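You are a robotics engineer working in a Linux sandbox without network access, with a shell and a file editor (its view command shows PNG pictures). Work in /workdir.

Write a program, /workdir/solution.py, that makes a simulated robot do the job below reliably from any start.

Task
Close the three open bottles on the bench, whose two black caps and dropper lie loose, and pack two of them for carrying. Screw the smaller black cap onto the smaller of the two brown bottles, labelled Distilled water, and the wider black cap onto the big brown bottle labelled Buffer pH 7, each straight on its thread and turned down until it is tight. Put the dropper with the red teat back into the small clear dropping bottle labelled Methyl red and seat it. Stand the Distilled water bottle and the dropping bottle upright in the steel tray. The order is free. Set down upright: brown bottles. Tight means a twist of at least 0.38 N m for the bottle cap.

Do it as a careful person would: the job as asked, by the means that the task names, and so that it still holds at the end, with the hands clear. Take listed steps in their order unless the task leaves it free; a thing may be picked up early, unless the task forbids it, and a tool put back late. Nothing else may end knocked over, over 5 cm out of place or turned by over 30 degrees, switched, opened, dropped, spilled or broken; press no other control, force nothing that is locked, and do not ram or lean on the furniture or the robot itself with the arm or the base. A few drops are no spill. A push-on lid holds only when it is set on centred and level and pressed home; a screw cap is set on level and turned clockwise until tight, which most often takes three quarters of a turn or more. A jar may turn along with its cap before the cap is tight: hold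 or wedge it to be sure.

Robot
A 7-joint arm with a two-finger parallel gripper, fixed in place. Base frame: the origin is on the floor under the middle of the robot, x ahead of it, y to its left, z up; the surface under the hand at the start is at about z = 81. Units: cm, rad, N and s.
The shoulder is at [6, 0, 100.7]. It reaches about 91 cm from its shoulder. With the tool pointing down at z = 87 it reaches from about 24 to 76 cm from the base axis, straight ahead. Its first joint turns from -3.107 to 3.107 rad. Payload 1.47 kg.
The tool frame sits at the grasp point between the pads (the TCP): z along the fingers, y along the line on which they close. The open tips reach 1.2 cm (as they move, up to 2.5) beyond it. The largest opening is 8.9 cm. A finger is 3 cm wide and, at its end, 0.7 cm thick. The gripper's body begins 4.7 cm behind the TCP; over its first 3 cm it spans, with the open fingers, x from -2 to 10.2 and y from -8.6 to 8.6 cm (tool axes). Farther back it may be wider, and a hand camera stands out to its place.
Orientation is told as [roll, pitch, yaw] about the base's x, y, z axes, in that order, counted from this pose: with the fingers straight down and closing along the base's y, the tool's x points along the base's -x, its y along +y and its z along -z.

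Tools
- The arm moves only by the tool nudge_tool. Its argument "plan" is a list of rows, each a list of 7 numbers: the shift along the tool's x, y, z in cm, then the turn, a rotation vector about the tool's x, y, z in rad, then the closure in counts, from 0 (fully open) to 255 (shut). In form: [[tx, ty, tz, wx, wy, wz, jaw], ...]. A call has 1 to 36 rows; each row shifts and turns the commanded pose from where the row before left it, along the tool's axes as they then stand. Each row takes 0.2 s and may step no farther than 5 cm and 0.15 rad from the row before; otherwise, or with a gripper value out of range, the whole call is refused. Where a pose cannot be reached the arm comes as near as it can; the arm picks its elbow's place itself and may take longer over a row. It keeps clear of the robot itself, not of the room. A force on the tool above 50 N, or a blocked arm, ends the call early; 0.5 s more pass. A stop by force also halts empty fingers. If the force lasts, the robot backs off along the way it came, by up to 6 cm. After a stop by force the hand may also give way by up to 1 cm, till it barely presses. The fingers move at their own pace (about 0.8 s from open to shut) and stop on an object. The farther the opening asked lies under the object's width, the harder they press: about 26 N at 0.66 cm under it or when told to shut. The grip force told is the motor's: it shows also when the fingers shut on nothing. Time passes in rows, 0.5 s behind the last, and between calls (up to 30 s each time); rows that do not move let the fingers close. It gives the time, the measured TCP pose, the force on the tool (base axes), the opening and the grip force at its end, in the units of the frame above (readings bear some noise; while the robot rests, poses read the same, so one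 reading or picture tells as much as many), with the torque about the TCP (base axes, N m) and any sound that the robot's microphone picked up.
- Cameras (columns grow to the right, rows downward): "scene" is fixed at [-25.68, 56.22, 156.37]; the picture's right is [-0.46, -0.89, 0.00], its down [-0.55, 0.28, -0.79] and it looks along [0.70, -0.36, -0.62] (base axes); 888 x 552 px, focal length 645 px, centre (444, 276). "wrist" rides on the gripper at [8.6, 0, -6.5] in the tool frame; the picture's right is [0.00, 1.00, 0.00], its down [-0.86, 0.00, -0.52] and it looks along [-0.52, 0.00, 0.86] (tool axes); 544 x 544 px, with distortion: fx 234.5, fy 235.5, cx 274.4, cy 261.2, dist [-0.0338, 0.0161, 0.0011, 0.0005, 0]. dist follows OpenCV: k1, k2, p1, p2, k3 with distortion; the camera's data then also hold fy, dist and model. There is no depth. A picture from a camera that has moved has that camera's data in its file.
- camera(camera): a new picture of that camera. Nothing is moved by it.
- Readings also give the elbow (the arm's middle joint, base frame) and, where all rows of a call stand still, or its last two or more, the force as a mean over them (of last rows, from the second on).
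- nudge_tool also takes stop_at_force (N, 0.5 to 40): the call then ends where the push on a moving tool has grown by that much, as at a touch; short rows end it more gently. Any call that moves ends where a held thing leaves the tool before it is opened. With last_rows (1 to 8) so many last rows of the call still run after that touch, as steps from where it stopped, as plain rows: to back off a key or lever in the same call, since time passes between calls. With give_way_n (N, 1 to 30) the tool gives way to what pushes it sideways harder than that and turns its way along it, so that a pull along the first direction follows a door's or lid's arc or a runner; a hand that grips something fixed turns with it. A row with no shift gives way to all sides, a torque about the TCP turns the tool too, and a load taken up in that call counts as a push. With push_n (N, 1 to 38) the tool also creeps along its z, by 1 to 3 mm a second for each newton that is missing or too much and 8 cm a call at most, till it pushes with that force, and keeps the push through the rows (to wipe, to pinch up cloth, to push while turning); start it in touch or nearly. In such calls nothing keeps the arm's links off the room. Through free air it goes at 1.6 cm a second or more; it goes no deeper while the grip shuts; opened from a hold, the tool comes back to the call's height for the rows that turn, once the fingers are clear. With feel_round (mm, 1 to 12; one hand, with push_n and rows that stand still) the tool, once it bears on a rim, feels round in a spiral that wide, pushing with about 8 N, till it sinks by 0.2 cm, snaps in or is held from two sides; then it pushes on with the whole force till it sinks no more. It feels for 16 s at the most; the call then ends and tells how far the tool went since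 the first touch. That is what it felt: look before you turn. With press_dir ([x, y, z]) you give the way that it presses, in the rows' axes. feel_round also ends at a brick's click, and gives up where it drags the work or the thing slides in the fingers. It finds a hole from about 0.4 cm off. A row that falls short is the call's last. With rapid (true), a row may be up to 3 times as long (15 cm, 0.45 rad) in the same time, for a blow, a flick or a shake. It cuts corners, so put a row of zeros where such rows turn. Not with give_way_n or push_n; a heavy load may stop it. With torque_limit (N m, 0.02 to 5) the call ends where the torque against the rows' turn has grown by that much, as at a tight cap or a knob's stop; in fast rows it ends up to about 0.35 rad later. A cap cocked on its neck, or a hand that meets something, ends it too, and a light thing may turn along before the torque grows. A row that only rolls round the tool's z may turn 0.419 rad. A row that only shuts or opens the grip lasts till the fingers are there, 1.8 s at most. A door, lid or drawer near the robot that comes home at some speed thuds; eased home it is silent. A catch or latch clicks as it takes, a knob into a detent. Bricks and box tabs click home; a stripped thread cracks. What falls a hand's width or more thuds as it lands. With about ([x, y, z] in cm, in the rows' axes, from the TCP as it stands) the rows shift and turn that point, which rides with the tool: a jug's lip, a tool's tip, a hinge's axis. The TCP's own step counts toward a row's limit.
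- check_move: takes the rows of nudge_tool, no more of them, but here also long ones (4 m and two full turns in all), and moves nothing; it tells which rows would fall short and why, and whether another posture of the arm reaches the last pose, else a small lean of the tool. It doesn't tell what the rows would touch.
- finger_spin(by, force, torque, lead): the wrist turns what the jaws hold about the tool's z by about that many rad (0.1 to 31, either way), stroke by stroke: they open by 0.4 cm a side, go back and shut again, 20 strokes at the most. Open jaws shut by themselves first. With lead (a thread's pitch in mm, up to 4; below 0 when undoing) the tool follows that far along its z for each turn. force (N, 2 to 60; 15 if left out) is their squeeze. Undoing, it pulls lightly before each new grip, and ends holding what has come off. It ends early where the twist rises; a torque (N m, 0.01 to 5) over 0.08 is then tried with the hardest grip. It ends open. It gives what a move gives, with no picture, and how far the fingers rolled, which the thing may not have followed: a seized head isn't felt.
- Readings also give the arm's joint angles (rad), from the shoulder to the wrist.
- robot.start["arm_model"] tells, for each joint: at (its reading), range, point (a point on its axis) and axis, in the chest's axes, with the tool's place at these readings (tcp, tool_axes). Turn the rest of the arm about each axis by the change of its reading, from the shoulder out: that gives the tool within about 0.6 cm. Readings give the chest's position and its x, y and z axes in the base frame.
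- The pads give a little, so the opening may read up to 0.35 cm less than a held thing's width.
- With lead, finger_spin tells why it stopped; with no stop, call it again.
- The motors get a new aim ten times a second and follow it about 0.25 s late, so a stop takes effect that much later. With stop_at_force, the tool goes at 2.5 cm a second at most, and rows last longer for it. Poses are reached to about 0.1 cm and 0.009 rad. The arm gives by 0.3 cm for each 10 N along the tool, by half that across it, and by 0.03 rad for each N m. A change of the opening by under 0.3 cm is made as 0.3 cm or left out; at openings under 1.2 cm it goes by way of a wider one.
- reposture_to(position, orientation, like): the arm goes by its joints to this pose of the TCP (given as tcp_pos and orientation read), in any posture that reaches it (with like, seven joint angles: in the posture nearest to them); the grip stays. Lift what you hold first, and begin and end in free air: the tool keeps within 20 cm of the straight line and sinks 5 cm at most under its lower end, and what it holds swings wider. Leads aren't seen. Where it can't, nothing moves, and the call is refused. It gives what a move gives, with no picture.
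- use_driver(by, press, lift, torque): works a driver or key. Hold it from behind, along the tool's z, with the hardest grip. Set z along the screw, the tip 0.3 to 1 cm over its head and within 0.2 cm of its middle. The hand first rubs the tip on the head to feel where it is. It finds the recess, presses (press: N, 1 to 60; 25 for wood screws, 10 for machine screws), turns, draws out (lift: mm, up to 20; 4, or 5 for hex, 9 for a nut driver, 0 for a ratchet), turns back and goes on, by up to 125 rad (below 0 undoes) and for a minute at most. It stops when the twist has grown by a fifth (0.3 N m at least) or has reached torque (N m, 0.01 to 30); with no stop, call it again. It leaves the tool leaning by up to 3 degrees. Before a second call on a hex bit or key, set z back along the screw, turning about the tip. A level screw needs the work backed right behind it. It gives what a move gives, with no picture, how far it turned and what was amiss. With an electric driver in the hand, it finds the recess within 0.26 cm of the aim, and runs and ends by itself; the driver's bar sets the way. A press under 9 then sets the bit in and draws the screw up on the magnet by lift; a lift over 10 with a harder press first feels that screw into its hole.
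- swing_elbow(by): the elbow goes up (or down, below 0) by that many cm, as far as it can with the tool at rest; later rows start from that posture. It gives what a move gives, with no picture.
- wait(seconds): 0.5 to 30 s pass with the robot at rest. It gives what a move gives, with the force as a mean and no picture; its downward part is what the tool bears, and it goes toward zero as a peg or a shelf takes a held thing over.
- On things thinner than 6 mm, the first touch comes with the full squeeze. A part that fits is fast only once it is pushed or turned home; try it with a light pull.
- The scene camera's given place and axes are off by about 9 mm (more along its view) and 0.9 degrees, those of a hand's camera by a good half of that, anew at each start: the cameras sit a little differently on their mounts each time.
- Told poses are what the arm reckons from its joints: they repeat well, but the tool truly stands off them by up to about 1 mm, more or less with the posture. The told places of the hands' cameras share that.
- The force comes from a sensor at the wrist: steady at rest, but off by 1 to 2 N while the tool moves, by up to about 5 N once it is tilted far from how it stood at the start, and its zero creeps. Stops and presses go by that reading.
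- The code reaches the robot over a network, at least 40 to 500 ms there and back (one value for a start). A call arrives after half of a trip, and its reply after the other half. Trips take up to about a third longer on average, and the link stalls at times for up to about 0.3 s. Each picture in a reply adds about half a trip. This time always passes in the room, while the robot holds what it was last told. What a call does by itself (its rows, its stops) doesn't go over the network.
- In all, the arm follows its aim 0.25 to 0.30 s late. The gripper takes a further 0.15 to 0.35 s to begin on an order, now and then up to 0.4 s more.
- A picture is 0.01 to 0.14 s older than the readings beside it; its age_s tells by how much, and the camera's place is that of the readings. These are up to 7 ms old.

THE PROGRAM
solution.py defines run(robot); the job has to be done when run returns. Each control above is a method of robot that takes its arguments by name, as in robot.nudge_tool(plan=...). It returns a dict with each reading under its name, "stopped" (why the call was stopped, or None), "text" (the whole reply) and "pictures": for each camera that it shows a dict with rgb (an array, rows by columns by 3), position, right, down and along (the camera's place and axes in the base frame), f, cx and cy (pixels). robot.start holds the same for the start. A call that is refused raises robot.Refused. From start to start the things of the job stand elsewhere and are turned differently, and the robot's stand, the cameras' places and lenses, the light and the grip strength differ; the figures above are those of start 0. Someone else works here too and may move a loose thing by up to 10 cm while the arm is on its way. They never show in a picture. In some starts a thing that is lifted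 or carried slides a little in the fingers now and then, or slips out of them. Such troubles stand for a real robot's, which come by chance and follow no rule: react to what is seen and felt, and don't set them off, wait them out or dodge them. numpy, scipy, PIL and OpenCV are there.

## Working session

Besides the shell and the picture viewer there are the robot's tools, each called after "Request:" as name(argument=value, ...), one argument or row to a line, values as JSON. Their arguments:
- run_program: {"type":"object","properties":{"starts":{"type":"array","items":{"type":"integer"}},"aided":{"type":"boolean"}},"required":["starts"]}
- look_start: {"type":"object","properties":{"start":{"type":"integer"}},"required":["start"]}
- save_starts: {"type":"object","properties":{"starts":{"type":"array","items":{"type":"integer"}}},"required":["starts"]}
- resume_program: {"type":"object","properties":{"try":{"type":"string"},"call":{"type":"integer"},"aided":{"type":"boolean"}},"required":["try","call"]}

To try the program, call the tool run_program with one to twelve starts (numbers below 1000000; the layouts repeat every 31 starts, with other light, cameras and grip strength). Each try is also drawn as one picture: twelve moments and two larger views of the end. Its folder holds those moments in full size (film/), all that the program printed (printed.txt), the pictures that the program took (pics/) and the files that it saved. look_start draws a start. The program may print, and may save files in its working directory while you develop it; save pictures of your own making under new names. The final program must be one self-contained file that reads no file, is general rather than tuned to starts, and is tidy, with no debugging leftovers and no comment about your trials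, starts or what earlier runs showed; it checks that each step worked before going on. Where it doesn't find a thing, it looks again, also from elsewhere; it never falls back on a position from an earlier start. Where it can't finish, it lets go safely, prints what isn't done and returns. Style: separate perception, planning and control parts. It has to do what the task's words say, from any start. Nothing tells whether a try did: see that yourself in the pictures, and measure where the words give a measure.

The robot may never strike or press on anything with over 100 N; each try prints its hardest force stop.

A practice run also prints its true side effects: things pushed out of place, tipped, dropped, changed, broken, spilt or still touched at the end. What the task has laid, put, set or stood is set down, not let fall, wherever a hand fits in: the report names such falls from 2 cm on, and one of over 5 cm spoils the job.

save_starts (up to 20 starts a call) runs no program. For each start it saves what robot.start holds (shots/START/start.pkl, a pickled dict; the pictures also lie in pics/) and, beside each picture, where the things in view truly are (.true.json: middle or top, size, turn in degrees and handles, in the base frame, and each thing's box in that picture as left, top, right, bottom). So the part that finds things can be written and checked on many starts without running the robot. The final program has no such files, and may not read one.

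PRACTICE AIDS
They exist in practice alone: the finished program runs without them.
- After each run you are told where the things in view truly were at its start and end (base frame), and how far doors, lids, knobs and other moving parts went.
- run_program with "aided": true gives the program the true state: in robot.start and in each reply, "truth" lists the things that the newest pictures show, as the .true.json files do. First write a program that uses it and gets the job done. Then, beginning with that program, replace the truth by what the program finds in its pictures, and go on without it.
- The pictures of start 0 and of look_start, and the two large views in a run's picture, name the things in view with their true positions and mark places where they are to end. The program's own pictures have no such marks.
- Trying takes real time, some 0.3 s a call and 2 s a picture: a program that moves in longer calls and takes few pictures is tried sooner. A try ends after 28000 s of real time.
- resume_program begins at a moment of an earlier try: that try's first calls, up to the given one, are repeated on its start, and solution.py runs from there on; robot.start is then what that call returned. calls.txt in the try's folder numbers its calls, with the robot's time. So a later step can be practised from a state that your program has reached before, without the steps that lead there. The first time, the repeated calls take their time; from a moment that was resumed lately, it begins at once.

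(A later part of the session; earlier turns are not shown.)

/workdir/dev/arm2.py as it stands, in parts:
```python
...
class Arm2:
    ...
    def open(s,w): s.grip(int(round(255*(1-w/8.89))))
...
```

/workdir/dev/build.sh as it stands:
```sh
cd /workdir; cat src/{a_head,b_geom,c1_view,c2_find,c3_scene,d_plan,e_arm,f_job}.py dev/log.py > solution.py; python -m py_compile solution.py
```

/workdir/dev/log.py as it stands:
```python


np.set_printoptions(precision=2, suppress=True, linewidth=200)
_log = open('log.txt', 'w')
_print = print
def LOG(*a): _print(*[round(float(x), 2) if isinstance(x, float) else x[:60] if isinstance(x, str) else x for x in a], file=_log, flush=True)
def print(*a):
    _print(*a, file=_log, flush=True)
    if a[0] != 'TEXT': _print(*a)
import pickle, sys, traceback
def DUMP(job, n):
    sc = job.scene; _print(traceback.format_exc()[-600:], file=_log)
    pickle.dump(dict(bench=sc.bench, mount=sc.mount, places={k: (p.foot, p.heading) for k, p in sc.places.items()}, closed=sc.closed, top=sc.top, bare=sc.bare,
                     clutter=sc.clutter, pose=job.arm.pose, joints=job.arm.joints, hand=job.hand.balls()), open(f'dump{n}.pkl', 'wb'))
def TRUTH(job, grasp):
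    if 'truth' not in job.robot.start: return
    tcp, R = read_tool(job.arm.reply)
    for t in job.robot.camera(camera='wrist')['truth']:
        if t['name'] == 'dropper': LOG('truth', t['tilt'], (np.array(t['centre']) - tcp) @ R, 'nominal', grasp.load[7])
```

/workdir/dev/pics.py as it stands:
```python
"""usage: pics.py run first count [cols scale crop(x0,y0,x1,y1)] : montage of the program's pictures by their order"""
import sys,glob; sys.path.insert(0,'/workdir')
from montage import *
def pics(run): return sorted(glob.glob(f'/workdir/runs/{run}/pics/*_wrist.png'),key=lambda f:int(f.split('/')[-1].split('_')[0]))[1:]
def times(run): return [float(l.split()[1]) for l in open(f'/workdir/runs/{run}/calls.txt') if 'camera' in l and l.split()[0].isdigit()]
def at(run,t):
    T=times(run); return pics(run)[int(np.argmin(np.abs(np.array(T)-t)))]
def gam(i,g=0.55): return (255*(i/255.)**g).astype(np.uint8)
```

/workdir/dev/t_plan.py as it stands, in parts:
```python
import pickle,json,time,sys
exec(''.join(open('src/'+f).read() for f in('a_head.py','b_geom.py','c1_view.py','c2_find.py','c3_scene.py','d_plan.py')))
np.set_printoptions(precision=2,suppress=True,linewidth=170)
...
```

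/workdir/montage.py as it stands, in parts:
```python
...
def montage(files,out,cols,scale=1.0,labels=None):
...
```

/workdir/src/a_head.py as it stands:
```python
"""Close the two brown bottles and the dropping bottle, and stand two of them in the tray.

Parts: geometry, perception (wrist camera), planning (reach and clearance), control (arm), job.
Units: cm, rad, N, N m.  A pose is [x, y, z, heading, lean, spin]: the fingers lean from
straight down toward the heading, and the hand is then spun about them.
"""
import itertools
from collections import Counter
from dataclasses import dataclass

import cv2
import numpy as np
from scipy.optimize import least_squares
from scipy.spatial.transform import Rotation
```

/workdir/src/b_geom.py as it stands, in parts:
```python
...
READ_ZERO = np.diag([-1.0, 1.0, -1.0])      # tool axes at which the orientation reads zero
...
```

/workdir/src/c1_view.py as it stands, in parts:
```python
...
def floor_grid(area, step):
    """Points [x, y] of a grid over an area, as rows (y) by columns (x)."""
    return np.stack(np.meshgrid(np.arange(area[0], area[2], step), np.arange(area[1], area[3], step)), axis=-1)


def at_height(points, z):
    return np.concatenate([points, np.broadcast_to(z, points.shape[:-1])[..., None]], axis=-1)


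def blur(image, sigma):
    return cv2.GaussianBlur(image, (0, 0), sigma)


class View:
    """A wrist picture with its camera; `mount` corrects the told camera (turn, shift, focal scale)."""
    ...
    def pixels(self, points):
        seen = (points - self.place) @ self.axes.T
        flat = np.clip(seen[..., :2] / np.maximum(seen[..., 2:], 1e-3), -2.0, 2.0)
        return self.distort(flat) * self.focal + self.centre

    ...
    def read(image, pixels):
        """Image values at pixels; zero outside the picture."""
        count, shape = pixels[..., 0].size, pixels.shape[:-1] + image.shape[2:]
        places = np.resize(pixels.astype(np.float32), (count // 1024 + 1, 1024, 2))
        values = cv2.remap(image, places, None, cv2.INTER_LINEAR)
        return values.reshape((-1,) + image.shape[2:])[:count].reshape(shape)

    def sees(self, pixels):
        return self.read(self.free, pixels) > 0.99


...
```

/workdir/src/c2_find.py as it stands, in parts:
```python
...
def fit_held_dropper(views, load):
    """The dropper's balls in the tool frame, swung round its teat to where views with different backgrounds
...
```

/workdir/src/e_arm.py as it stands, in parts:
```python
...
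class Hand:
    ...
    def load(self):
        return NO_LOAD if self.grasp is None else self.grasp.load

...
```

View /workdir/runs/030_start69/film.png

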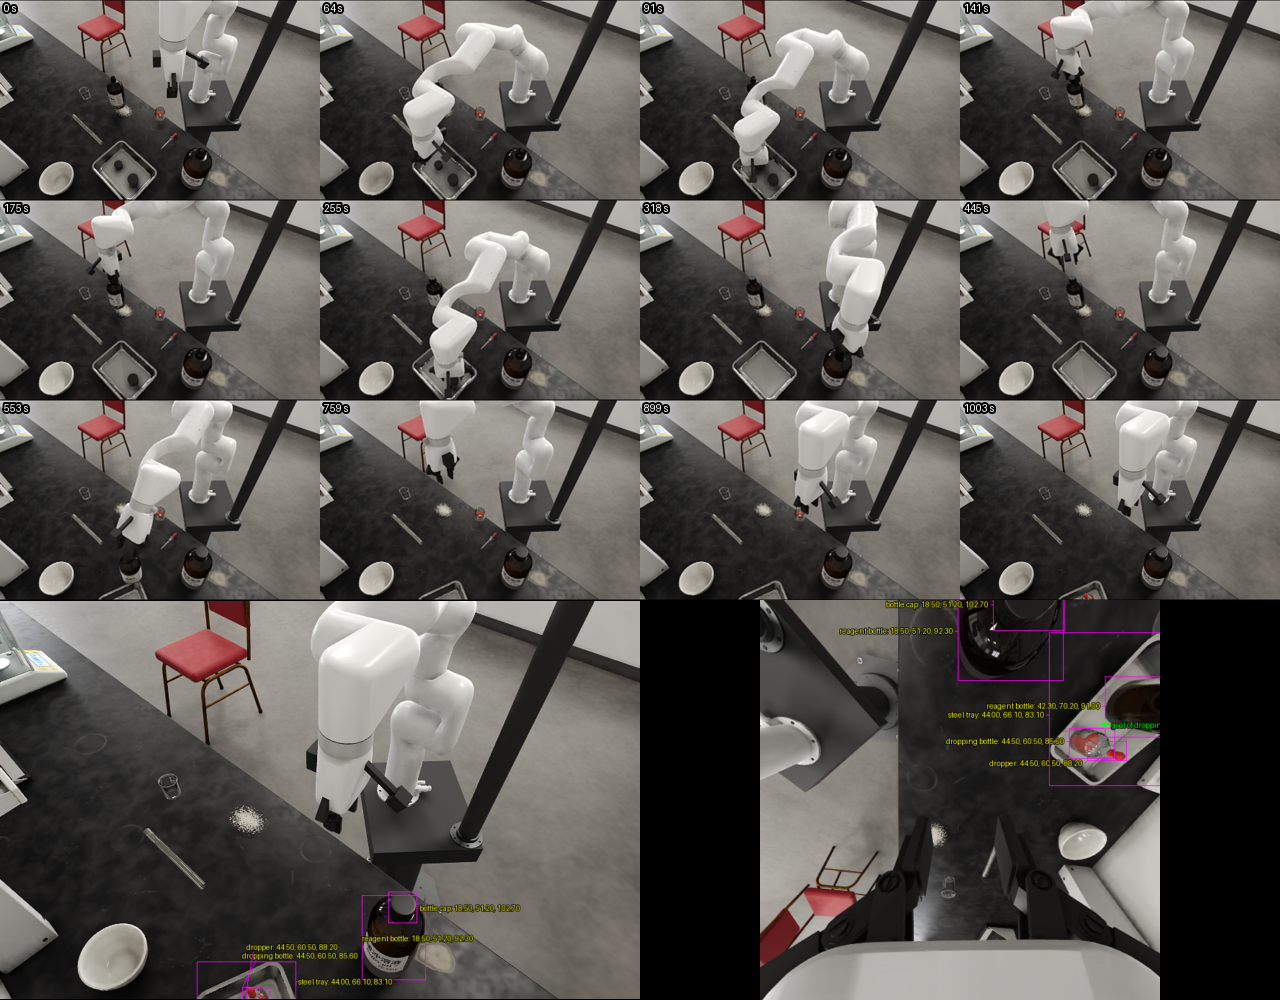

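```bash
cd /workdir && grep -n "found tray\|^==\|carry stop\|set down\|found Dist" runs/030_start69/log.txt | cut -c1-160; ls runs/030_start69/film; awk '$2>440 && $2<600' runs/030_start69/calls.txt | tr '\n' ';'
```

```text
9:found tray [46.72 48.04] 2.36 0.83
10:found Distilled water bottle [52.55  9.9  81.  ] 0.26
16:== screw_cap Distilled water bottle 36.7
57:found tray [46.72 48.16] 2.36 0.83
58:found Distilled water bottle [52.8  10.05 81.  ] 0.23
63:== screw_cap Buffer bottle 230.0
95:found tray [46.72 48.16] 2.36 0.83
96:found Distilled water bottle [52.8  10.05 81.  ] 0.23
100:== pack Distilled water bottle 422.6
109:carry stop stopped in row 20: the force on the tool changed by as much  [ 47.44  47.33 102.73] [-1.3 -0.8 -6.5]
110:set down stopped in row 6: the force on the tool changed by as much a [-0.02 -0.08  1.99] [-0.5 -1.2 -4.1]
118:found tray [44.04 66.16] 1.96 0.65
120:found Distilled water bottle [43.5  49.55 81.  ] 0.19
123:== pack Distilled water bottle 526.3
132:set down stopped in row 14: the force on the tool changed by as much  [-0.03  0.01  0.09] [-0.6  0.2 -3.3]
140:found tray [44.04 66.16] 1.97 0.69
141:found Distilled water bottle [42.15 69.95 81.35] 0.31
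145:== insert_dropper dropping bottle 616.3
177:set down stopped in row 36: the force on the tool changed by as much  [ 0.08  0.08 -0.04] [-1.1 -0.6  0.7]
185:found tray [44.16 66.16] 1.96 0.72
186:found Distilled water bottle [42.2  69.95 81.35] 0.31
190:== insert_dropper dropping bottle 773.3
220:found tray [44.04 66.16] 1.97 0.72
221:found Distilled water bottle [42.18 69.94 81.35] 0.3
224:== pack dropping bottle 899.9
233:set down stopped in row 36: the force on the tool changed by as much  [ 0.02 -0.02  0.04] [-0.9 -0.7  0.4]
241:found tray [44.04 66.16] 1.97 0.7
242:found Distilled water bottle [42.15 70.   81.35] 0.3
00_0s.png
01_64s.png
02_91s.png
03_141s.png
04_175s.png
05_255s.png
06_318s.png
07_445s.png
08_553s.png
09_759s.png
10_899s.png
11_1003s.png
208 442.5 s nudge_tool;209 442.8 s camera;210 444.8 s nudge_tool;211 446.0 s swing_elbow;212 449.7 s nudge_tool;213 450.1 s camera;214 452.9 s nudge_tool;215 454.2 s wait;216 455.9 s nudge_tool;217 459.8 s nudge_tool;218 461.1 s wait;219 472.7 s nudge_tool;220 479.4 s nudge_tool;221 481.2 s nudge_tool;222 484.5 s nudge_tool;223 486.5 s nudge_tool;224 488.9 s nudge_tool;225 490.8 s nudge_tool;226 494.6 s nudge_tool;227 494.9 s camera;228 497.8 s nudge_tool;229 498.1 s camera;230 501.0 s nudge_tool;231 501.4 s camera;232 503.0 s swing_elbow;233 505.7 s nudge_tool;234 506.0 s camera;235 507.4 s swing_elbow;236 512.3 s nudge_tool;237 512.6 s camera;238 516.3 s nudge_tool;239 516.6 s camera;240 525.0 s nudge_tool;241 526.3 s nudge_tool;242 526.6 s camera;243 537.1 s nudge_tool;244 537.4 s camera;245 541.1 s nudge_tool;246 541.4 s camera;247 546.3 s nudge_tool;248 546.7 s camera;249 548.6 s nudge_tool;250 552.5 s nudge_tool;251 552.8 s camera;252 555.7 s nudge_tool;253 557.0 s wait;254 558.7 s nudge_tool;255 563.4 s nudge_tool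;256 564.7 s wait;257 575.0 s nudge_tool;258 578.6 s nudge_tool;259 580.1 s nudge_tool;260 582.0 s nudge_tool;261 586.0 s nudge_tool;262 586.3 s camera;263 589.2 s nudge_tool;264 589.5 s camera;265 592.4 s nudge_tool;266 592.7 s camera;267 595.6 s nudge_tool;268 595.9 s camera;269 597.5 s swing_elbow;
```

```bash
cd /workdir && cat montage.py; python - <<'E'
import sys; sys.path.insert(0,'dev')
from pics import *
for s,ts in (('102',None),('69',None),('65',None)):
    L=open(f'runs/030_start{s}/log.txt').read()
    T=times(f'030_start{s}'); print(s,[t for t in T if 560<t<720])
E
```

```text
import sys,cv2,numpy as np
def montage(files,out,cols,scale=1.0,labels=None):
    ims=[cv2.imread(f) if isinstance(f,str) else f for f in files]
    ims=[cv2.resize(i,None,fx=scale,fy=scale,interpolation=cv2.INTER_AREA if scale<1 else cv2.INTER_CUBIC) for i in ims]
    h=max(i.shape[0] for i in ims); w=max(i.shape[1] for i in ims)
    rows=(len(ims)+cols-1)//cols
    M=np.zeros((rows*h,cols*w,3),np.uint8)
    for k,i in enumerate(ims):
        r,c=divmod(k,cols)
        M[r*h:r*h+i.shape[0],c*w:c*w+i.shape[1]]=i
        if labels: cv2.putText(M,str(labels[k]),(c*w+5,r*h+20),0,0.6,(0,255,255),2)
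    cv2.imwrite(out,M)
102 [562.3, 583.9, 588.0, 592.5, 602.0, 608.9, 612.8, 613.4, 669.4, 674.1, 677.5, 680.8, 686.3, 690.4, 700.4, 710.2, 714.3, 718.8]
69 [586.3, 589.5, 592.7, 595.9, 602.7, 606.7, 616.6, 626.0, 630.0, 634.4, 642.7, 664.1, 668.1, 672.5, 682.5, 686.2, 688.2, 688.7]
65 [563.8, 573.6, 584.4, 588.4, 595.0, 603.0, 625.7, 629.6, 635.1, 643.2, 645.8, 647.7, 648.2, 704.1, 708.8, 711.9, 715.1]
```

```bash
cd /workdir && cat > solution.py <<'E'
import numpy as np
def run(robot):
    s=robot.start; print(s['t'],s['tcp_pos'],s['wrist_force'],s['moment'],s['width'])
    for cam in ('scene','wrist'):
        r=robot.camera(camera=cam)
        for t in r['truth']:
            if t['name'] in ('reagent bottle','steel tray','bottle cap'): print(cam,t['name'],t.get('centre',t.get('top')),t.get('tilt'),t.get('turn'))
E
```

```text
(no output)
```

Request:
resume_program(
  try="030_start69",
  call=218,
  aided=true,
)

```text
start 69: the program ran to its end; ended at 461 s after 2 calls; force stops 0; side effects: none; picture: runs/031_start69/film.png
truly, at the start (base frame, cm): reagent bottle middle [52.5, 9.8, 90.6], turned 148.0 degrees; reagent bottle middle [18.6, 51.2, 92.3], turned 144.0 degrees; dropping bottle middle [30.8, 19.9, 85.2], turned -156.0 degrees; steel tray top [46.6, 48.1, 81.3], turned -45.0 degrees; dropper middle [27.3, 34.4, 82.1], turned -45.0 degrees; bottle cap middle [43.1, 51.6, 82.7], turned -45.0 degrees; bottle cap middle [49.5, 45.3, 82.7], turned -45.0 degrees; steel tray middle [46.6, 48.1, 83.1], turned -45.0 degrees
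truly, at the end (base frame, cm): reagent bottle middle [52.8, 9.9, 90.6], turned 134.0 degrees; reagent bottle middle [18.6, 51.2, 92.3], turned 144.0 degrees; dropping bottle middle [30.8, 19.9, 85.2], turned -156.0 degrees; steel tray top [46.6, 48.1, 81.3], turned -45.0 degrees; bottle cap middle [52.8, 9.9, 99.1], turned 81.0 degrees; weighing beaker middle [70.7, 4.3, 84.0], turned -75.0 degrees; dropper middle [27.3, 34.4, 82.1], turned -45.0 degrees; comparison tube middle [66.5, 25.8, 82.1], turned -135.0 degrees
truly, parts that move: end socket cover turns from 0 (shut) to 140 (open) degrees: -0 at the start, -0 to -0 on the way, -0 at the end
460.3 [36.63, 0.57, 104.3] [-0.5, -0.4, -0.2] [0.05, -0.07, -0.01] 0.0
scene reagent bottle [52.8, 9.9, 90.6] 0 None
scene reagent bottle [18.6, 51.2, 92.3] 0 None
scene steel tray [46.6, 48.1, 81.3] None None
scene bottle cap [52.8, 9.9, 99.1] 0 None
wrist reagent bottle [52.8, 9.9, 90.6] 0 None
wrist reagent bottle [18.6, 51.2, 92.3] 0 None
wrist steel tray [46.6, 48.1, 81.3] None None
wrist bottle cap [52.8, 9.9, 99.1] 0 None
```

Request:
resume_program(
  try="030_start69",
  call=219,
  aided=true,
)

```text
start 69: the program ran to its end; ended at 473 s after 2 calls; force stops 0; side effects: none; picture: runs/032_start69/film.png
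truly, at the start (base frame, cm): reagent bottle middle [52.5, 9.8, 90.6], turned 148.0 degrees; reagent bottle middle [18.6, 51.2, 92.3], turned 144.0 degrees; dropping bottle middle [30.8, 19.9, 85.2], turned -156.0 degrees; steel tray top [46.6, 48.1, 81.3], turned -45.0 degrees; dropper middle [27.3, 34.4, 82.1], turned -45.0 degrees; bottle cap middle [43.1, 51.6, 82.7], turned -45.0 degrees; bottle cap middle [49.5, 45.3, 82.7], turned -45.0 degrees; steel tray middle [46.6, 48.1, 83.1], turned -45.0 degrees
truly, at the end (base frame, cm): reagent bottle middle [52.8, 9.9, 90.6], turned 134.0 degrees; reagent bottle middle [18.6, 51.2, 92.3], turned 144.0 degrees; dropping bottle middle [30.8, 19.9, 85.2], turned -156.0 degrees; steel tray top [46.6, 48.1, 81.3], turned -45.0 degrees; bottle cap middle [52.8, 9.9, 99.1], turned 81.0 degrees; dropper middle [27.3, 34.4, 82.1], turned -45.0 degrees; steel tray middle [46.6, 48.1, 83.1], turned -45.0 degrees; comparison tube middle [66.5, 25.8, 82.1], turned -135.0 degrees; bottle cap middle [18.6, 51.2, 102.7], turned 53.0 degrees; weighing beaker middle [70.7, 4.3, 84.0], turned -75.0 degrees; porcelain mortar middle [72.1, 50.9, 84.1], turned -45.0 degrees
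471.9 [42.39, 25.81, 105.32] [-0.7, -0.4, 0.0] [0.06, -0.1, 0.0] 0.0
scene reagent bottle [52.8, 9.9, 90.6] 0 None
scene reagent bottle [18.6, 51.2, 92.3] 0 None
scene steel tray [46.6, 48.1, 81.3] None None
scene bottle cap [52.8, 9.9, 99.1] 0 None
scene steel tray [46.6, 48.1, 83.1] 0 None
scene bottle cap [18.6, 51.2, 102.7] 0 None
wrist reagent bottle [52.8, 9.9, 90.6] 0 None
wrist reagent bottle [18.6, 51.2, 92.3] 0 None
wrist steel tray [46.6, 48.1, 81.3] None None
wrist bottle cap [52.8, 9.9, 99.1] 0 None
wrist steel tray [46.6, 48.1, 83.1] 0 None
wrist bottle cap [18.6, 51.2, 102.7] 0 None
```

Request:
resume_program(
  try="030_start69",
  call=220,
  aided=true,
)

```text
start 69: the program ran to its end; ended at 482 s after 2 calls; force stops 0; side effects: none; picture: runs/033_start69/film.png
truly, at the start (base frame, cm): reagent bottle middle [52.5, 9.8, 90.6], turned 148.0 degrees; reagent bottle middle [18.6, 51.2, 92.3], turned 144.0 degrees; dropping bottle middle [30.8, 19.9, 85.2], turned -156.0 degrees; steel tray top [46.6, 48.1, 81.3], turned -45.0 degrees; dropper middle [27.3, 34.4, 82.1], turned -45.0 degrees; bottle cap middle [43.1, 51.6, 82.7], turned -45.0 degrees; bottle cap middle [49.5, 45.3, 82.7], turned -45.0 degrees; steel tray middle [46.6, 48.1, 83.1], turned -45.0 degrees
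truly, at the end (base frame, cm): reagent bottle middle [52.8, 9.9, 90.6], turned 134.0 degrees; reagent bottle middle [18.6, 51.2, 92.3], turned 144.0 degrees; dropping bottle middle [30.8, 19.9, 85.2], turned -156.0 degrees; steel tray top [46.6, 48.1, 81.3], turned -45.0 degrees; steel tray middle [46.6, 48.1, 83.1], turned -45.0 degrees; bottle cap middle [18.6, 51.2, 102.7], turned 53.0 degrees; dropper middle [27.3, 34.4, 82.1], turned -45.0 degrees; porcelain pestle middle [47.4, 64.4, 82.3], turned -45.0 degrees; bottle cap middle [52.8, 9.9, 99.1], turned 81.0 degrees; comparison tube middle [66.5, 25.8, 82.1], turned -135.0 degrees; bath beaker middle [36.0, 74.3, 87.3], turned -75.0 degrees; porcelain mortar middle [72.1, 50.9, 84.1], turned -45.0 degrees
480.3 [42.09, 42.48, 101.5] [-0.6, -0.6, 0.0] [0.09, -0.08, -0.01] 0.0
scene reagent bottle [52.8, 9.9, 90.6] 0 None
scene reagent bottle [18.6, 51.2, 92.3] 0 None
scene steel tray [46.6, 48.1, 81.3] None None
scene steel tray [46.6, 48.1, 83.1] 0 None
scene bottle cap [18.6, 51.2, 102.7] 0 None
scene bottle cap [52.8, 9.9, 99.1] 0 None
wrist reagent bottle [52.8, 9.9, 90.6] 0 None
wrist reagent bottle [18.6, 51.2, 92.3] 0 None
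wrist steel tray [46.6, 48.1, 81.3] None None
wrist steel tray [46.6, 48.1, 83.1] 0 None
wrist bottle cap [18.6, 51.2, 102.7] 0 None
wrist bottle cap [52.8, 9.9, 99.1] 0 None
```

```bash
cd /workdir && bash dev/build.sh && python - <<'E'
import sys; sys.path.insert(0,'dev')
from pics import *
ims=[]
for s,ts in (('102',(602.0,608.9,612.8)),('69',(682.5,686.2,688.2)),('65',(643.2,645.8,647.7))):
    I=[cv2.imread(at(f'030_start{s}',t)) for t in ts]
    I.append(np.min(I,axis=0))
    ims+=[gam(i[150:480,130:420]) for i in I]
montage(ims,'view/a.png',4,1.1)
E
```

```text
(no output)
```

View /workdir/view/a.png

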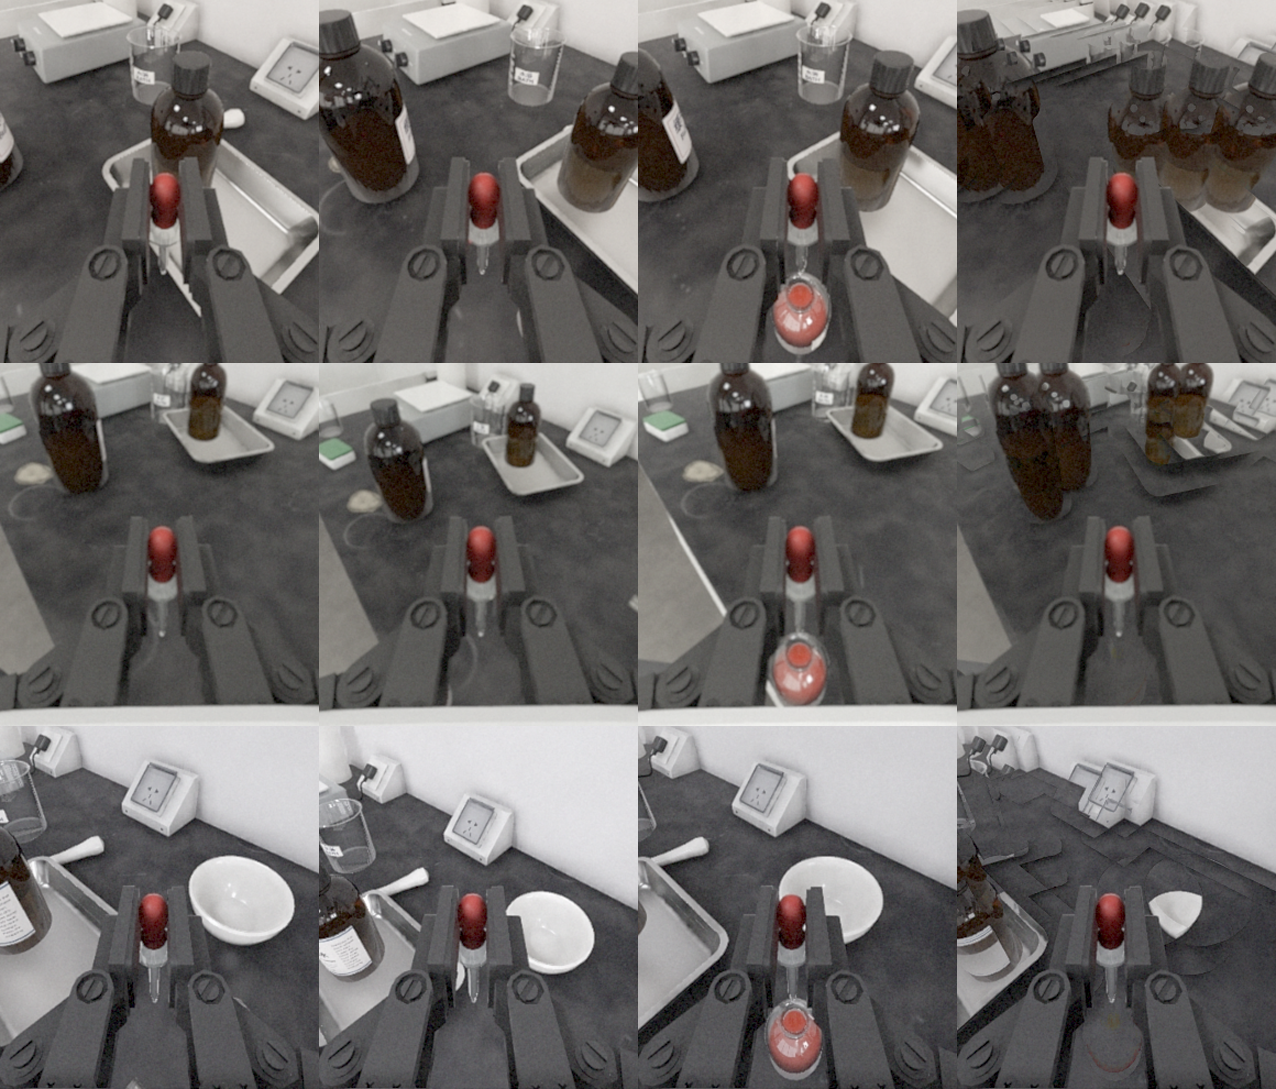

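```bash
cd /workdir && for s in 105 102 69 65; do python - $s <<'E'
import sys; sys.path.insert(0,'dev')
from pics import *
s=sys.argv[1]; print(s,[t for t in times(f'030_start{s}') if t>480])
E
done; ls runs/030_start69/pics | head -4; cat runs/030_start69/pics/$(ls runs/030_start69/pics | grep json | sed -n 5p) | head -c 900; cat dev/ds.py | head -30
```

```text
105 [482.3, 485.1, 487.9, 490.8, 497.2, 500.9, 510.2, 521.1, 525.8, 529.8, 536.6, 557.1, 561.7, 566.9, 575.7, 581.3, 582.7, 583.0, 609.0, 613.0, 615.8, 618.6, 623.8, 627.4, 636.7, 646.0, 649.8, 653.8, 660.1, 696.0, 698.8, 702.8, 706.7, 713.0, 716.6, 726.0]
102 [502.7, 506.0, 509.4, 514.2, 520.9, 525.1, 535.1, 545.0, 549.1, 553.8, 562.3, 583.9, 588.0, 592.5, 602.0, 608.9, 612.8, 613.4, 669.4, 674.1, 677.5, 680.8, 686.3, 690.4, 700.4, 710.2, 714.3, 718.8, 726.7, 748.6, 753.1, 756.4, 759.7, 765.3, 769.4, 779.5, 788.2, 793.4, 796.9, 800.4, 807.1, 811.2, 821.3, 830.3, 833.8, 837.4, 842.2, 849.2, 853.3, 863.5, 873.9, 878.5, 881.9, 885.2, 890.7, 894.9, 905.1, 913.8, 918.8, 922.3, 925.8, 931.3, 935.5, 945.5, 954.1, 958.9, 962.4, 965.9, 972.6, 976.8, 986.9, 997.6, 1002.3, 1005.6, 1008.9, 1014.4, 1018.6, 1028.7, 1039.1, 1044.0, 1047.5, 1051.0, 1056.7, 1060.8, 1070.9, 1079.4, 1084.1, 1087.6, 1091.1, 1097.9, 1102.0, 1112.1, 1122.1, 1126.7, 1131.2, 1134.6, 1140.1, 1144.2, 1154.3, 1164.3, 1169.2, 1173.9, 1177.5, 1183.0, 1187.1, 1197.3, 1207.5, 1212.2, 1215.7, 1219.3, 1224.8, 1229.0, 1239.2, 1251.1, 1256.0, 1259.3, 1262.7, 1268.2, 1272.3, 1282.4, 1291.0, 1296.0, 1299.5, 1303.0, 1308.5, 1312.6, 1322.7, 1331.0, 1335.8, 1339.3, 1342.8, 1349.5, 1353.7, 1363.8]
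69 [494.9, 498.1, 501.4, 506.0, 512.6, 516.6, 526.6, 537.4, 541.4, 546.7, 552.8, 586.3, 589.5, 592.7, 595.9, 602.7, 606.7, 616.6, 626.0, 630.0, 634.4, 642.7, 664.1, 668.1, 672.5, 682.5, 686.2, 688.2, 688.7, 742.7, 747.7, 750.9, 754.2, 759.6, 763.7, 773.6, 783.5, 787.5, 791.9, 798.6, 820.1, 824.1, 828.6, 838.3, 842.3, 844.3, 844.9, 869.4, 874.3, 877.5, 880.7, 886.2, 890.3, 900.2, 910.4, 914.5, 918.9, 926.4, 972.4, 976.8, 980.0, 983.2, 988.7, 992.7, 1002.7]
65 [484.2, 488.2, 492.6, 499.6, 543.6, 546.8, 549.9, 553.1, 559.8, 563.8, 573.6, 584.4, 588.4, 595.0, 603.0, 625.7, 629.6, 635.1, 643.2, 645.8, 647.7, 648.2, 704.1, 708.8, 711.9, 715.1, 720.5, 724.5, 734.4, 746.8, 750.8, 757.4, 763.8, 786.2, 789.9, 794.9, 803.0, 805.0, 807.0, 807.5, 834.2, 839.0, 842.2, 846.8, 852.1, 856.1, 866.0, 877.1, 880.9, 885.0, 891.0, 927.4, 932.1, 935.3, 939.6, 946.2, 950.2, 960.1]
000_scene.json
000_scene.png
000_wrist.json
000_wrist.png
{"position": [47.27, 22.54, 125.6], "right": [0.4819, -0.8762, 0.0049], "down": [-0.873, -0.4796, 0.0893], "along": [-0.0759, -0.0474, -0.996], "f": 234.5, "cx": 274.4, "cy": 261.2, "fy": 235.5, "dist": [-0.0338, 0.0161, 0.0011, 0.0005, 0], "model": "radial", "age_s": 0.07}import pickle,cv2,numpy as np,sys,glob
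sys.path.insert(0,'/workdir')
from montage import montage
def load(path):
    data,T=pickle.load(open(path,'rb'))
    for d in data:
        for v in d['pictures'].values(): v['rgb']=cv2.imdecode(v['rgb'],1)
    return data,T
def gam(i,g=0.5): return (255*(i/255.)**g).astype(np.uint8)
```

```bash
cd /workdir && cat > dev/rv.py <<'E'
"""views rebuilt from a run's saved pictures"""
import sys,json,re,pickle; sys.path.insert(0,'/workdir/dev')
from pics import *
exec(''.join(open('/workdir/src/'+f).read() for f in('a_head.py','b_geom.py','c1_view.py','c2_find.py','c3_scene.py','d_plan.py')))
np.set_printoptions(precision=2,suppress=True,linewidth=200)
def LOG(*a): pass
def mount_of(run):
    l=[l for l in open(f'/workdir/runs/{run}/log.txt') if l.startswith('calib')][0]
    return np.array(l[l.index('[')+1:l.index(']')].split(),float)/100, float(l.split()[-1])
def view_at(run,t,width=8.89,load=np.zeros((0,4))):
    f=at(run,t); d=json.load(open(f[:-4]+'.json')); d['rgb']=cv2.imread(f)[...,::-1]
    a=np.arctan2(0.516,0.857); C=np.array([[0,1,0],[-np.cos(a),0,-np.sin(a)],[-np.sin(a),0,np.cos(a)]])
    R=np.array([d['right'],d['down'],d['along']]).T@C
    tcp=np.array(d['position'])-R@[8.6,0,-6.5]
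    rep=dict(pictures=dict(wrist=d),tcp_pos=tcp,orientation=Rotation.from_matrix(R@READ_ZERO).as_euler('xyz'),width=width)
    return View(rep,mount_of(run)[0],load)
E
cat > dev/t_held.py <<'E'
from rv import *
CASES=[('030_start105',(575.7,581.3,582.7),[-3.97,-0.02,2.61],[53.1,25.3]),('030_start102',(602.0,608.9,612.8),[-4.04,-.09,2.42],[37.6,27.9]),('030_start69',(682.5,686.2,688.2),[-4.13,-.06,2.41],[30.8,19.9]),
 ('030_start69',(838.3,842.3,844.3),[-3.83,-.08,3.2],[30.9,20.25]),('030_start65',(643.2,645.8,647.7),[-4.48,-.08,2.51],[73.9,37.0]),('030_start65',(803.0,805.0,807.0),[-4.35,.04,2.95],[74.3,37.3])]
d=np.array([-np.cos(.15),0,np.sin(.15)]); load=np.c_[np.array([-4.15,0,2.39])+np.outer(np.linspace(-1,1,15)*5.55,d),np.linspace(1.1,.2,15)]
if __name__=='__main__':
  ims=[]
  for run,ts,truth,vial in CASES:
    views=[view_at(run,t,1.44,load) for t in ts]
    view, grey, pivot = views[0], blur(np.min([view.grey for view in views], axis=0), 0.6), load[1, :3]
    swings, sides = np.arange(-0.25, 0.4, 0.005), np.arange(-1.2, 1.21, 0.05)
    tips = pivot + Rotation.from_rotvec(np.outer(swings, [0, 1, 0])).apply(load[-1, :3] - pivot)
    points = view.tcp + (tips[:, None] + np.outer(sides, [0, 1, 0])) @ view.tool.T
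    shades = view.read(grey, view.pixels(points))
    stem = np.clip(shades[:, 9:-9] - np.maximum(shades[:, :-18], shades[:, 18:]), 0.0, 0.4)
    a=np.clip((shades-2.5)*100,0,255).astype(np.uint8); b=np.zeros_like(a); b[:,9:-9]=stem*630
    im=cv2.cvtColor(cv2.resize(np.hstack([a,b])[::-1],None,fx=2,fy=3,interpolation=cv2.INTER_NEAREST),cv2.COLOR_GRAY2BGR)
    ims.append(im)
    v=views[-1]; c=gam(cv2.imread(at(run,ts[-1]))); 
    for z in (0,2.5,8.4): cv2.circle(c,tuple(int(x) for x in v.pixels(np.r_[vial,81+z])),2,(0,255,0),-1)
    ims.append(cv2.resize(c[260:520,210:340],None,fx=1.5,fy=1.5))
    r=fit_held_dropper(views,load); print(run,truth,None if r is None else (r[7],r[-1]))
  montage(ims,'/workdir/view/a.png',6)
E
python dev/t_held.py
```

```text
030_start105 [-3.97, -0.02, 2.61] (array([-4.11,  0.  ,  2.62,  0.65]), array([-9.55,  0.  ,  3.73,  0.2 ]))
030_start102 [-4.04, -0.09, 2.42] (array([-3.71, -0.37,  3.79,  0.65]), array([-8.68, -0.75,  6.25,  0.2 ]))
030_start69 [-4.13, -0.06, 2.41] (array([-4.15,  0.03,  2.37,  0.65]), array([-9.65,  0.05,  3.17,  0.2 ]))
030_start69 [-3.83, -0.08, 3.2] (array([-3.91,  0.03,  3.33,  0.65]), array([-9.11,  0.05,  5.26,  0.2 ]))
030_start65 [-4.48, -0.08, 2.51] (array([-4.15,  0.  ,  2.37,  0.65]), array([-9.65,  0.  ,  3.17,  0.2 ]))
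030_start65 [-4.35, 0.04, 2.95] (array([-3.95, -0.02,  3.2 ,  0.65]), array([-9.21, -0.05,  4.97,  0.2 ]))
```

View /workdir/view/a.png

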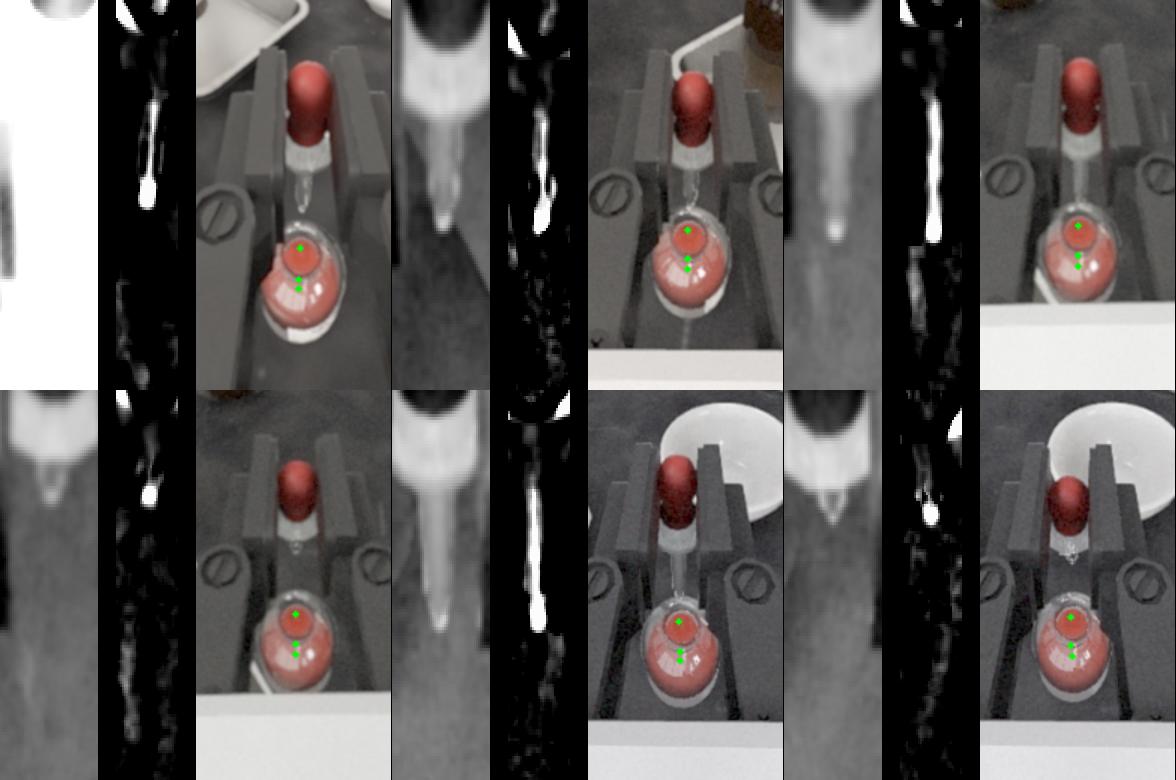

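```bash
cd /workdir && python - <<'E'
import glob,json,cv2,numpy as np
seen=set()
for f in sorted(glob.glob('runs/*/pics/000_wrist.json'))+sorted(glob.glob('shots/*/pics/000_wrist.json')):
    s=int(f.split('/')[1].split('start')[-1])
    if s in seen or s<28: continue
    seen.add(s); d=json.load(open(f)); i=cv2.imread(f[:-5]+'.png')
    print(s,i.shape,d['f'],d['cx'],d['cy'],np.median(i[-50:,200:350].reshape(-1,3),axis=0),d.get('dist'))
E
```

```text
31 (544, 544, 3) 234.5 274.4 261.2 [176. 177. 174.] [-0.0338, 0.0161, 0.0011, 0.0005, 0]
32 (544, 544, 3) 234.5 274.4 261.2 [179. 185. 190.] [-0.0338, 0.0161, 0.0011, 0.0005, 0]
33 (544, 544, 3) 234.5 274.4 261.2 [184. 184. 185.] [-0.0338, 0.0161, 0.0011, 0.0005, 0]
35 (544, 544, 3) 234.5 274.4 261.2 [189. 194. 196.] [-0.0338, 0.0161, 0.0011, 0.0005, 0]
36 (544, 544, 3) 234.5 274.4 261.2 [201. 208. 210.] [-0.0338, 0.0161, 0.0011, 0.0005, 0]
37 (544, 544, 3) 234.5 274.4 261.2 [146. 149. 152.] [-0.0338, 0.0161, 0.0011, 0.0005, 0]
38 (544, 544, 3) 234.5 274.4 261.2 [159. 155. 154.] [-0.0338, 0.0161, 0.0011, 0.0005, 0]
39 (544, 544, 3) 234.5 274.4 261.2 [186. 186. 180.] [-0.0338, 0.0161, 0.0011, 0.0005, 0]
42 (544, 544, 3) 234.5 274.4 261.2 [175. 182. 188.] [-0.0338, 0.0161, 0.0011, 0.0005, 0]
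44 (544, 544, 3) 234.5 274.4 261.2 [203. 209. 212.] [-0.0338, 0.0161, 0.0011, 0.0005, 0]
45 (544, 544, 3) 234.5 274.4 261.2 [167. 166. 163.] [-0.0338, 0.0161, 0.0011, 0.0005, 0]
46 (544, 544, 3) 234.5 274.4 261.2 [126. 128. 130.] [-0.0338, 0.0161, 0.0011, 0.0005, 0]
101 (544, 544, 3) 234.5 274.4 261.2 [204. 203. 201.] [-0.0338, 0.0161, 0.0011, 0.0005, 0]
102 (544, 544, 3) 234.5 274.4 261.2 [189. 194. 199.] [-0.0338, 0.0161, 0.0011, 0.0005, 0]
103 (544, 544, 3) 234.5 274.4 261.2 [176. 171. 166.] [-0.0338, 0.0161, 0.0011, 0.0005, 0]
104 (544, 544, 3) 234.5 274.4 261.2 [181. 186. 189.] [-0.0338, 0.0161, 0.0011, 0.0005, 0]
105 (544, 544, 3) 234.5 274.4 261.2 [147. 151. 156.] [-0.0338, 0.0161, 0.0011, 0.0005, 0]
106 (544, 544, 3) 234.5 274.4 261.2 [151. 159. 169.] [-0.0338, 0.0161, 0.0011, 0.0005, 0]
65 (544, 544, 3) 234.5 274.4 261.2 [174. 169. 169.] [-0.0338, 0.0161, 0.0011, 0.0005, 0]
69 (544, 544, 3) 234.5 274.4 261.2 [177. 180. 180.] [-0.0338, 0.0161, 0.0011, 0.0005, 0]
28 (544, 544, 3) 234.5 274.4 261.2 [187. 188. 190.] [-0.0338, 0.0161, 0.0011, 0.0005, 0]
29 (544, 544, 3) 234.5 274.4 261.2 [144. 150. 151.] [-0.0338, 0.0161, 0.0011, 0.0005, 0]
30 (544, 544, 3) 234.5 274.4 261.2 [163. 169. 175.] [-0.0338, 0.0161, 0.0011, 0.0005, 0]
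```

Request:
save_starts(
  starts=[105,200,201,202,203,204,205,206,207,208,209,210,211,212,213,214,215,216,217,218],
)

```text
shots/105: start.pkl, pics/000_scene.true.json, pics/000_wrist.true.json
shots/200: start.pkl, pics/000_scene.true.json, pics/000_wrist.true.json
shots/201: start.pkl, pics/000_scene.true.json, pics/000_wrist.true.json
shots/202: start.pkl, pics/000_scene.true.json, pics/000_wrist.true.json
shots/203: start.pkl, pics/000_scene.true.json, pics/000_wrist.true.json
shots/204: start.pkl, pics/000_scene.true.json, pics/000_wrist.true.json
shots/205: start.pkl, pics/000_scene.true.json, pics/000_wrist.true.json
shots/206: start.pkl, pics/000_scene.true.json, pics/000_wrist.true.json
shots/207: start.pkl, pics/000_scene.true.json, pics/000_wrist.true.json
shots/208: start.pkl, pics/000_scene.true.json, pics/000_wrist.true.json
shots/209: start.pkl, pics/000_scene.true.json, pics/000_wrist.true.json
shots/210: start.pkl, pics/000_scene.true.json, pics/000_wrist.true.json
shots/211: start.pkl, pics/000_scene.true.json, pics/000_wrist.true.json
shots/212: start.pkl, pics/000_scene.true.json, pics/000_wrist.true.json
shots/213: start.pkl, pics/000_scene.true.json, pics/000_wrist.true.json
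shots/214: start.pkl, pics/000_scene.true.json, pics/000_wrist.true.json
shots/215: start.pkl, pics/000_scene.true.json, pics/000_wrist.true.json
shots/216: start.pkl, pics/000_scene.true.json, pics/000_wrist.true.json
shots/217: start.pkl, pics/000_scene.true.json, pics/000_wrist.true.json
shots/218: start.pkl, pics/000_scene.true.json, pics/000_wrist.true.json
```

```bash
cd /workdir && python - <<'E'
import sys; sys.path.insert(0,'dev')
from pics import *
import json
S=[105]+list(range(200,219))
ims=[gam(cv2.imread(f'shots/{s}/pics/000_wrist.png'),0.7) for s in S]
print([json.load(open(f'shots/{s}/pics/000_wrist.json'))['f'] for s in S])
ims+= [gam(cv2.imread(at('030_start105',t)),0.7) for t in (10,510,575.7,582.7)]
montage(ims,'view/a.png',6,0.4,S+['a','b','c','d'])
print([ (cv2.imread(f).shape, json.load(open(f[:-4]+'.json'))['f']) for f in (at('030_start105',10),at('030_start105',582.7))])
E
grep calib runs/0{25,30}*/log.txt
```

```text
[234.5, 234.5, 234.5, 234.5, 234.5, 234.5, 234.5, 234.5, 234.5, 234.5, 234.5, 234.5, 234.5, 234.5, 234.5, 234.5, 234.5, 234.5, 234.5, 234.5]
[((544, 544, 3), 234.5), ((544, 544, 3), 234.5)]
runs/025_start101/log.txt:calib [   0.42   -0.23    1.03   -0.29  -16.16 -107.88   -0.07] 81.03
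runs/025_start102/log.txt:calib [ 0.99  0.88 -0.15 -3.32  1.05 31.08  0.07] 81.01
runs/025_start103/log.txt:calib [ -0.12  -0.04  -0.24 -26.75 -24.65  47.36   0.13] 81.02
runs/025_start104/log.txt:calib [  0.21   0.8   -0.59 -11.96  19.12 -97.5    0.04] 81.0
runs/025_start105/log.txt:calib [ -0.52  -0.38  -0.58 -41.89  33.1  137.63   0.26] 81.02
runs/025_start106/log.txt:calib [  0.32  -0.18  -0.62 -17.62  44.83  30.9   -0.39] 81.08
runs/030_start102/log.txt:calib [ 1.    0.89 -0.11 -4.28 -3.77 32.18  0.17] 80.91
runs/030_start105/log.txt:calib [ -0.5   -0.35  -0.6  -41.65  31.86 137.77   0.36] 80.98
runs/030_start65/log.txt:calib [  0.82   0.14   0.61  25.56 -20.19  -4.52   0.04] 81.1
runs/030_start69/log.txt:calib [  0.1   -0.46  -0.93  -9.18  12.28 -17.65   0.17] 81.0
```

View /workdir/view/a.png

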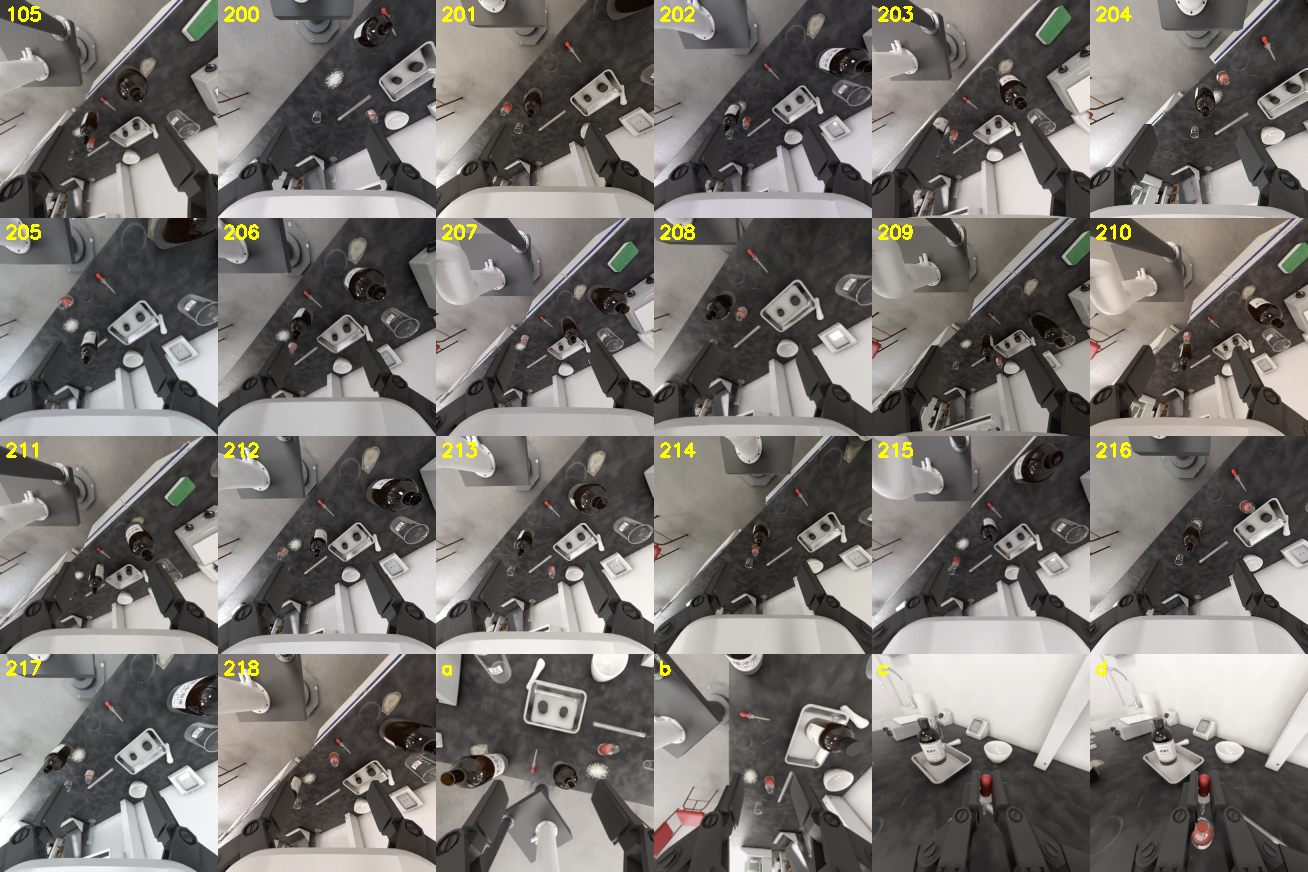

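```bash
cd /workdir && cat > dev/t_gain.py <<'E'
from rv import *
import glob
for run in ['024_start0','025_start101','025_start103','025_start104','025_start106','030_start102','030_start105','030_start65','030_start69']:
    T=times(run); out=[]; cols=[]
    for t in T[:7]+T[7:40:4]:
        v=view_at(run,t); rgb=v.told['rgb'].astype(float)
        g=floor_grid((0,0,80,80),1.0).reshape(-1,2); r=np.linalg.norm(g,axis=1); a=np.arctan2(g[:,1],g[:,0]); g=g[(r>45)&(r<68)&(a>0.3)&(a<1.3)]
        px=v.pixels(at_height(g,81.)); ok=v.sees(px)
        c=np.median(v.read(rgb.astype(np.float32),px[ok]),axis=0) if ok.sum()>50 else np.full(3,np.nan)
        out.append('%3.0f/%3.0f'%(c.mean(),np.median(rgb[-50:,200:350]))); cols.append(np.r_[c,np.median(rgb[-50:,200:350].reshape(-1,3),axis=0)])
    cols=np.array(cols); m=np.nanmedian(cols[:7],axis=0)
    print(run,' '.join(out),m[:3],m[3:],m[3:]/m[:3])
E
python dev/t_gain.py
```

```text
Traceback (most recent call last):
  File "/workdir/dev/t_gain.py", line 6, in <module>
    v=view_at(run,t); rgb=v.told['rgb'].astype(float)
  File "/workdir/dev/rv.py", line 16, in view_at
    return View(rep,mount_of(run)[0],load)
                    ~~~~~~~~^^^^^
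  File "/workdir/dev/rv.py", line 8, in mount_of
    l=[l for l in open(f'/workdir/runs/{run}/log.txt') if l.startswith('calib')][0]
                  ~~~~^^^^^^^^^^^^^^^^^^^^^^^^^^^^^^^^
FileNotFoundError: [Errno 2] No such file or directory: '/workdir/runs/024_start0/log.txt'
```

```bash
cd /workdir && sed -i "s/'024_start0',//" dev/t_gain.py && python dev/t_gain.py
```

```text
025_start101  29/192  31/196  27/184  25/194  29/230  30/255  31/204  46/214 103/143  30/206  30/220  46/199  68/189  28/225  30/221  31/234 [29.4  28.84 28.94] [196. 197. 196.] [6.67 6.83 6.77]
025_start103  40/191  38/183  40/185  45/211  36/202  39/242  37/160  70/145 142/111  42/165  43/206  79/178 123/119  43/187  44/206  39/208 [37.12 38.23 40.78] [189. 194. 198.] [5.09 5.08 4.86]
025_start104  21/149  28/174  28/176  26/194  25/201  24/222  25/173  39/184  93/126  25/186  29/205  38/196  45/182  96/176  29/195  28/206 [26.32 25.32 24.66] [179. 176. 174.] [6.8  6.95 7.06]
025_start106  24/150  29/167  28/160  28/183  27/197  29/227  28/168  50/171  99/122  23/178  28/179  69/177 128/181  25/177  29/185  24/177 [30.92 27.64 25.98] [178. 168. 160.] [5.76 6.08 6.16]
030_start102  32/186  34/187  34/190  35/202  34/237  38/254  33/182  51/191 137/150  35/176  34/198  54/213 135/181  30/203  34/196  40/253 [35.76 33.47 32.75] [198. 192. 188.] [5.54 5.74 5.74]
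030_start105  36/166  41/177  37/162  41/144  37/193  38/223  39/161  71/157 139/164  38/208  39/136  80/215 151/143  34/236  39/136  39/226 [39.47 37.16 36.16] [172. 166. 160.] [4.36 4.47 4.43]
030_start65  29/177  31/179  35/197  31/204  31/225  32/242  34/197  56/217 104/126  38/202  33/210  50/208  76/176  37/231  33/211  33/230 [31.31 30.39 32.7 ] [196. 195. 200.] [6.26 6.42 6.12]
030_start69  26/170  30/185  27/172  31/216  24/202  27/232  29/181  45/206 111/144  28/158  27/192  42/185  63/174  28/200  29/201  28/221 [27.5  26.76 26.14] [186. 185. 181.] [6.76 6.91 6.92]
```

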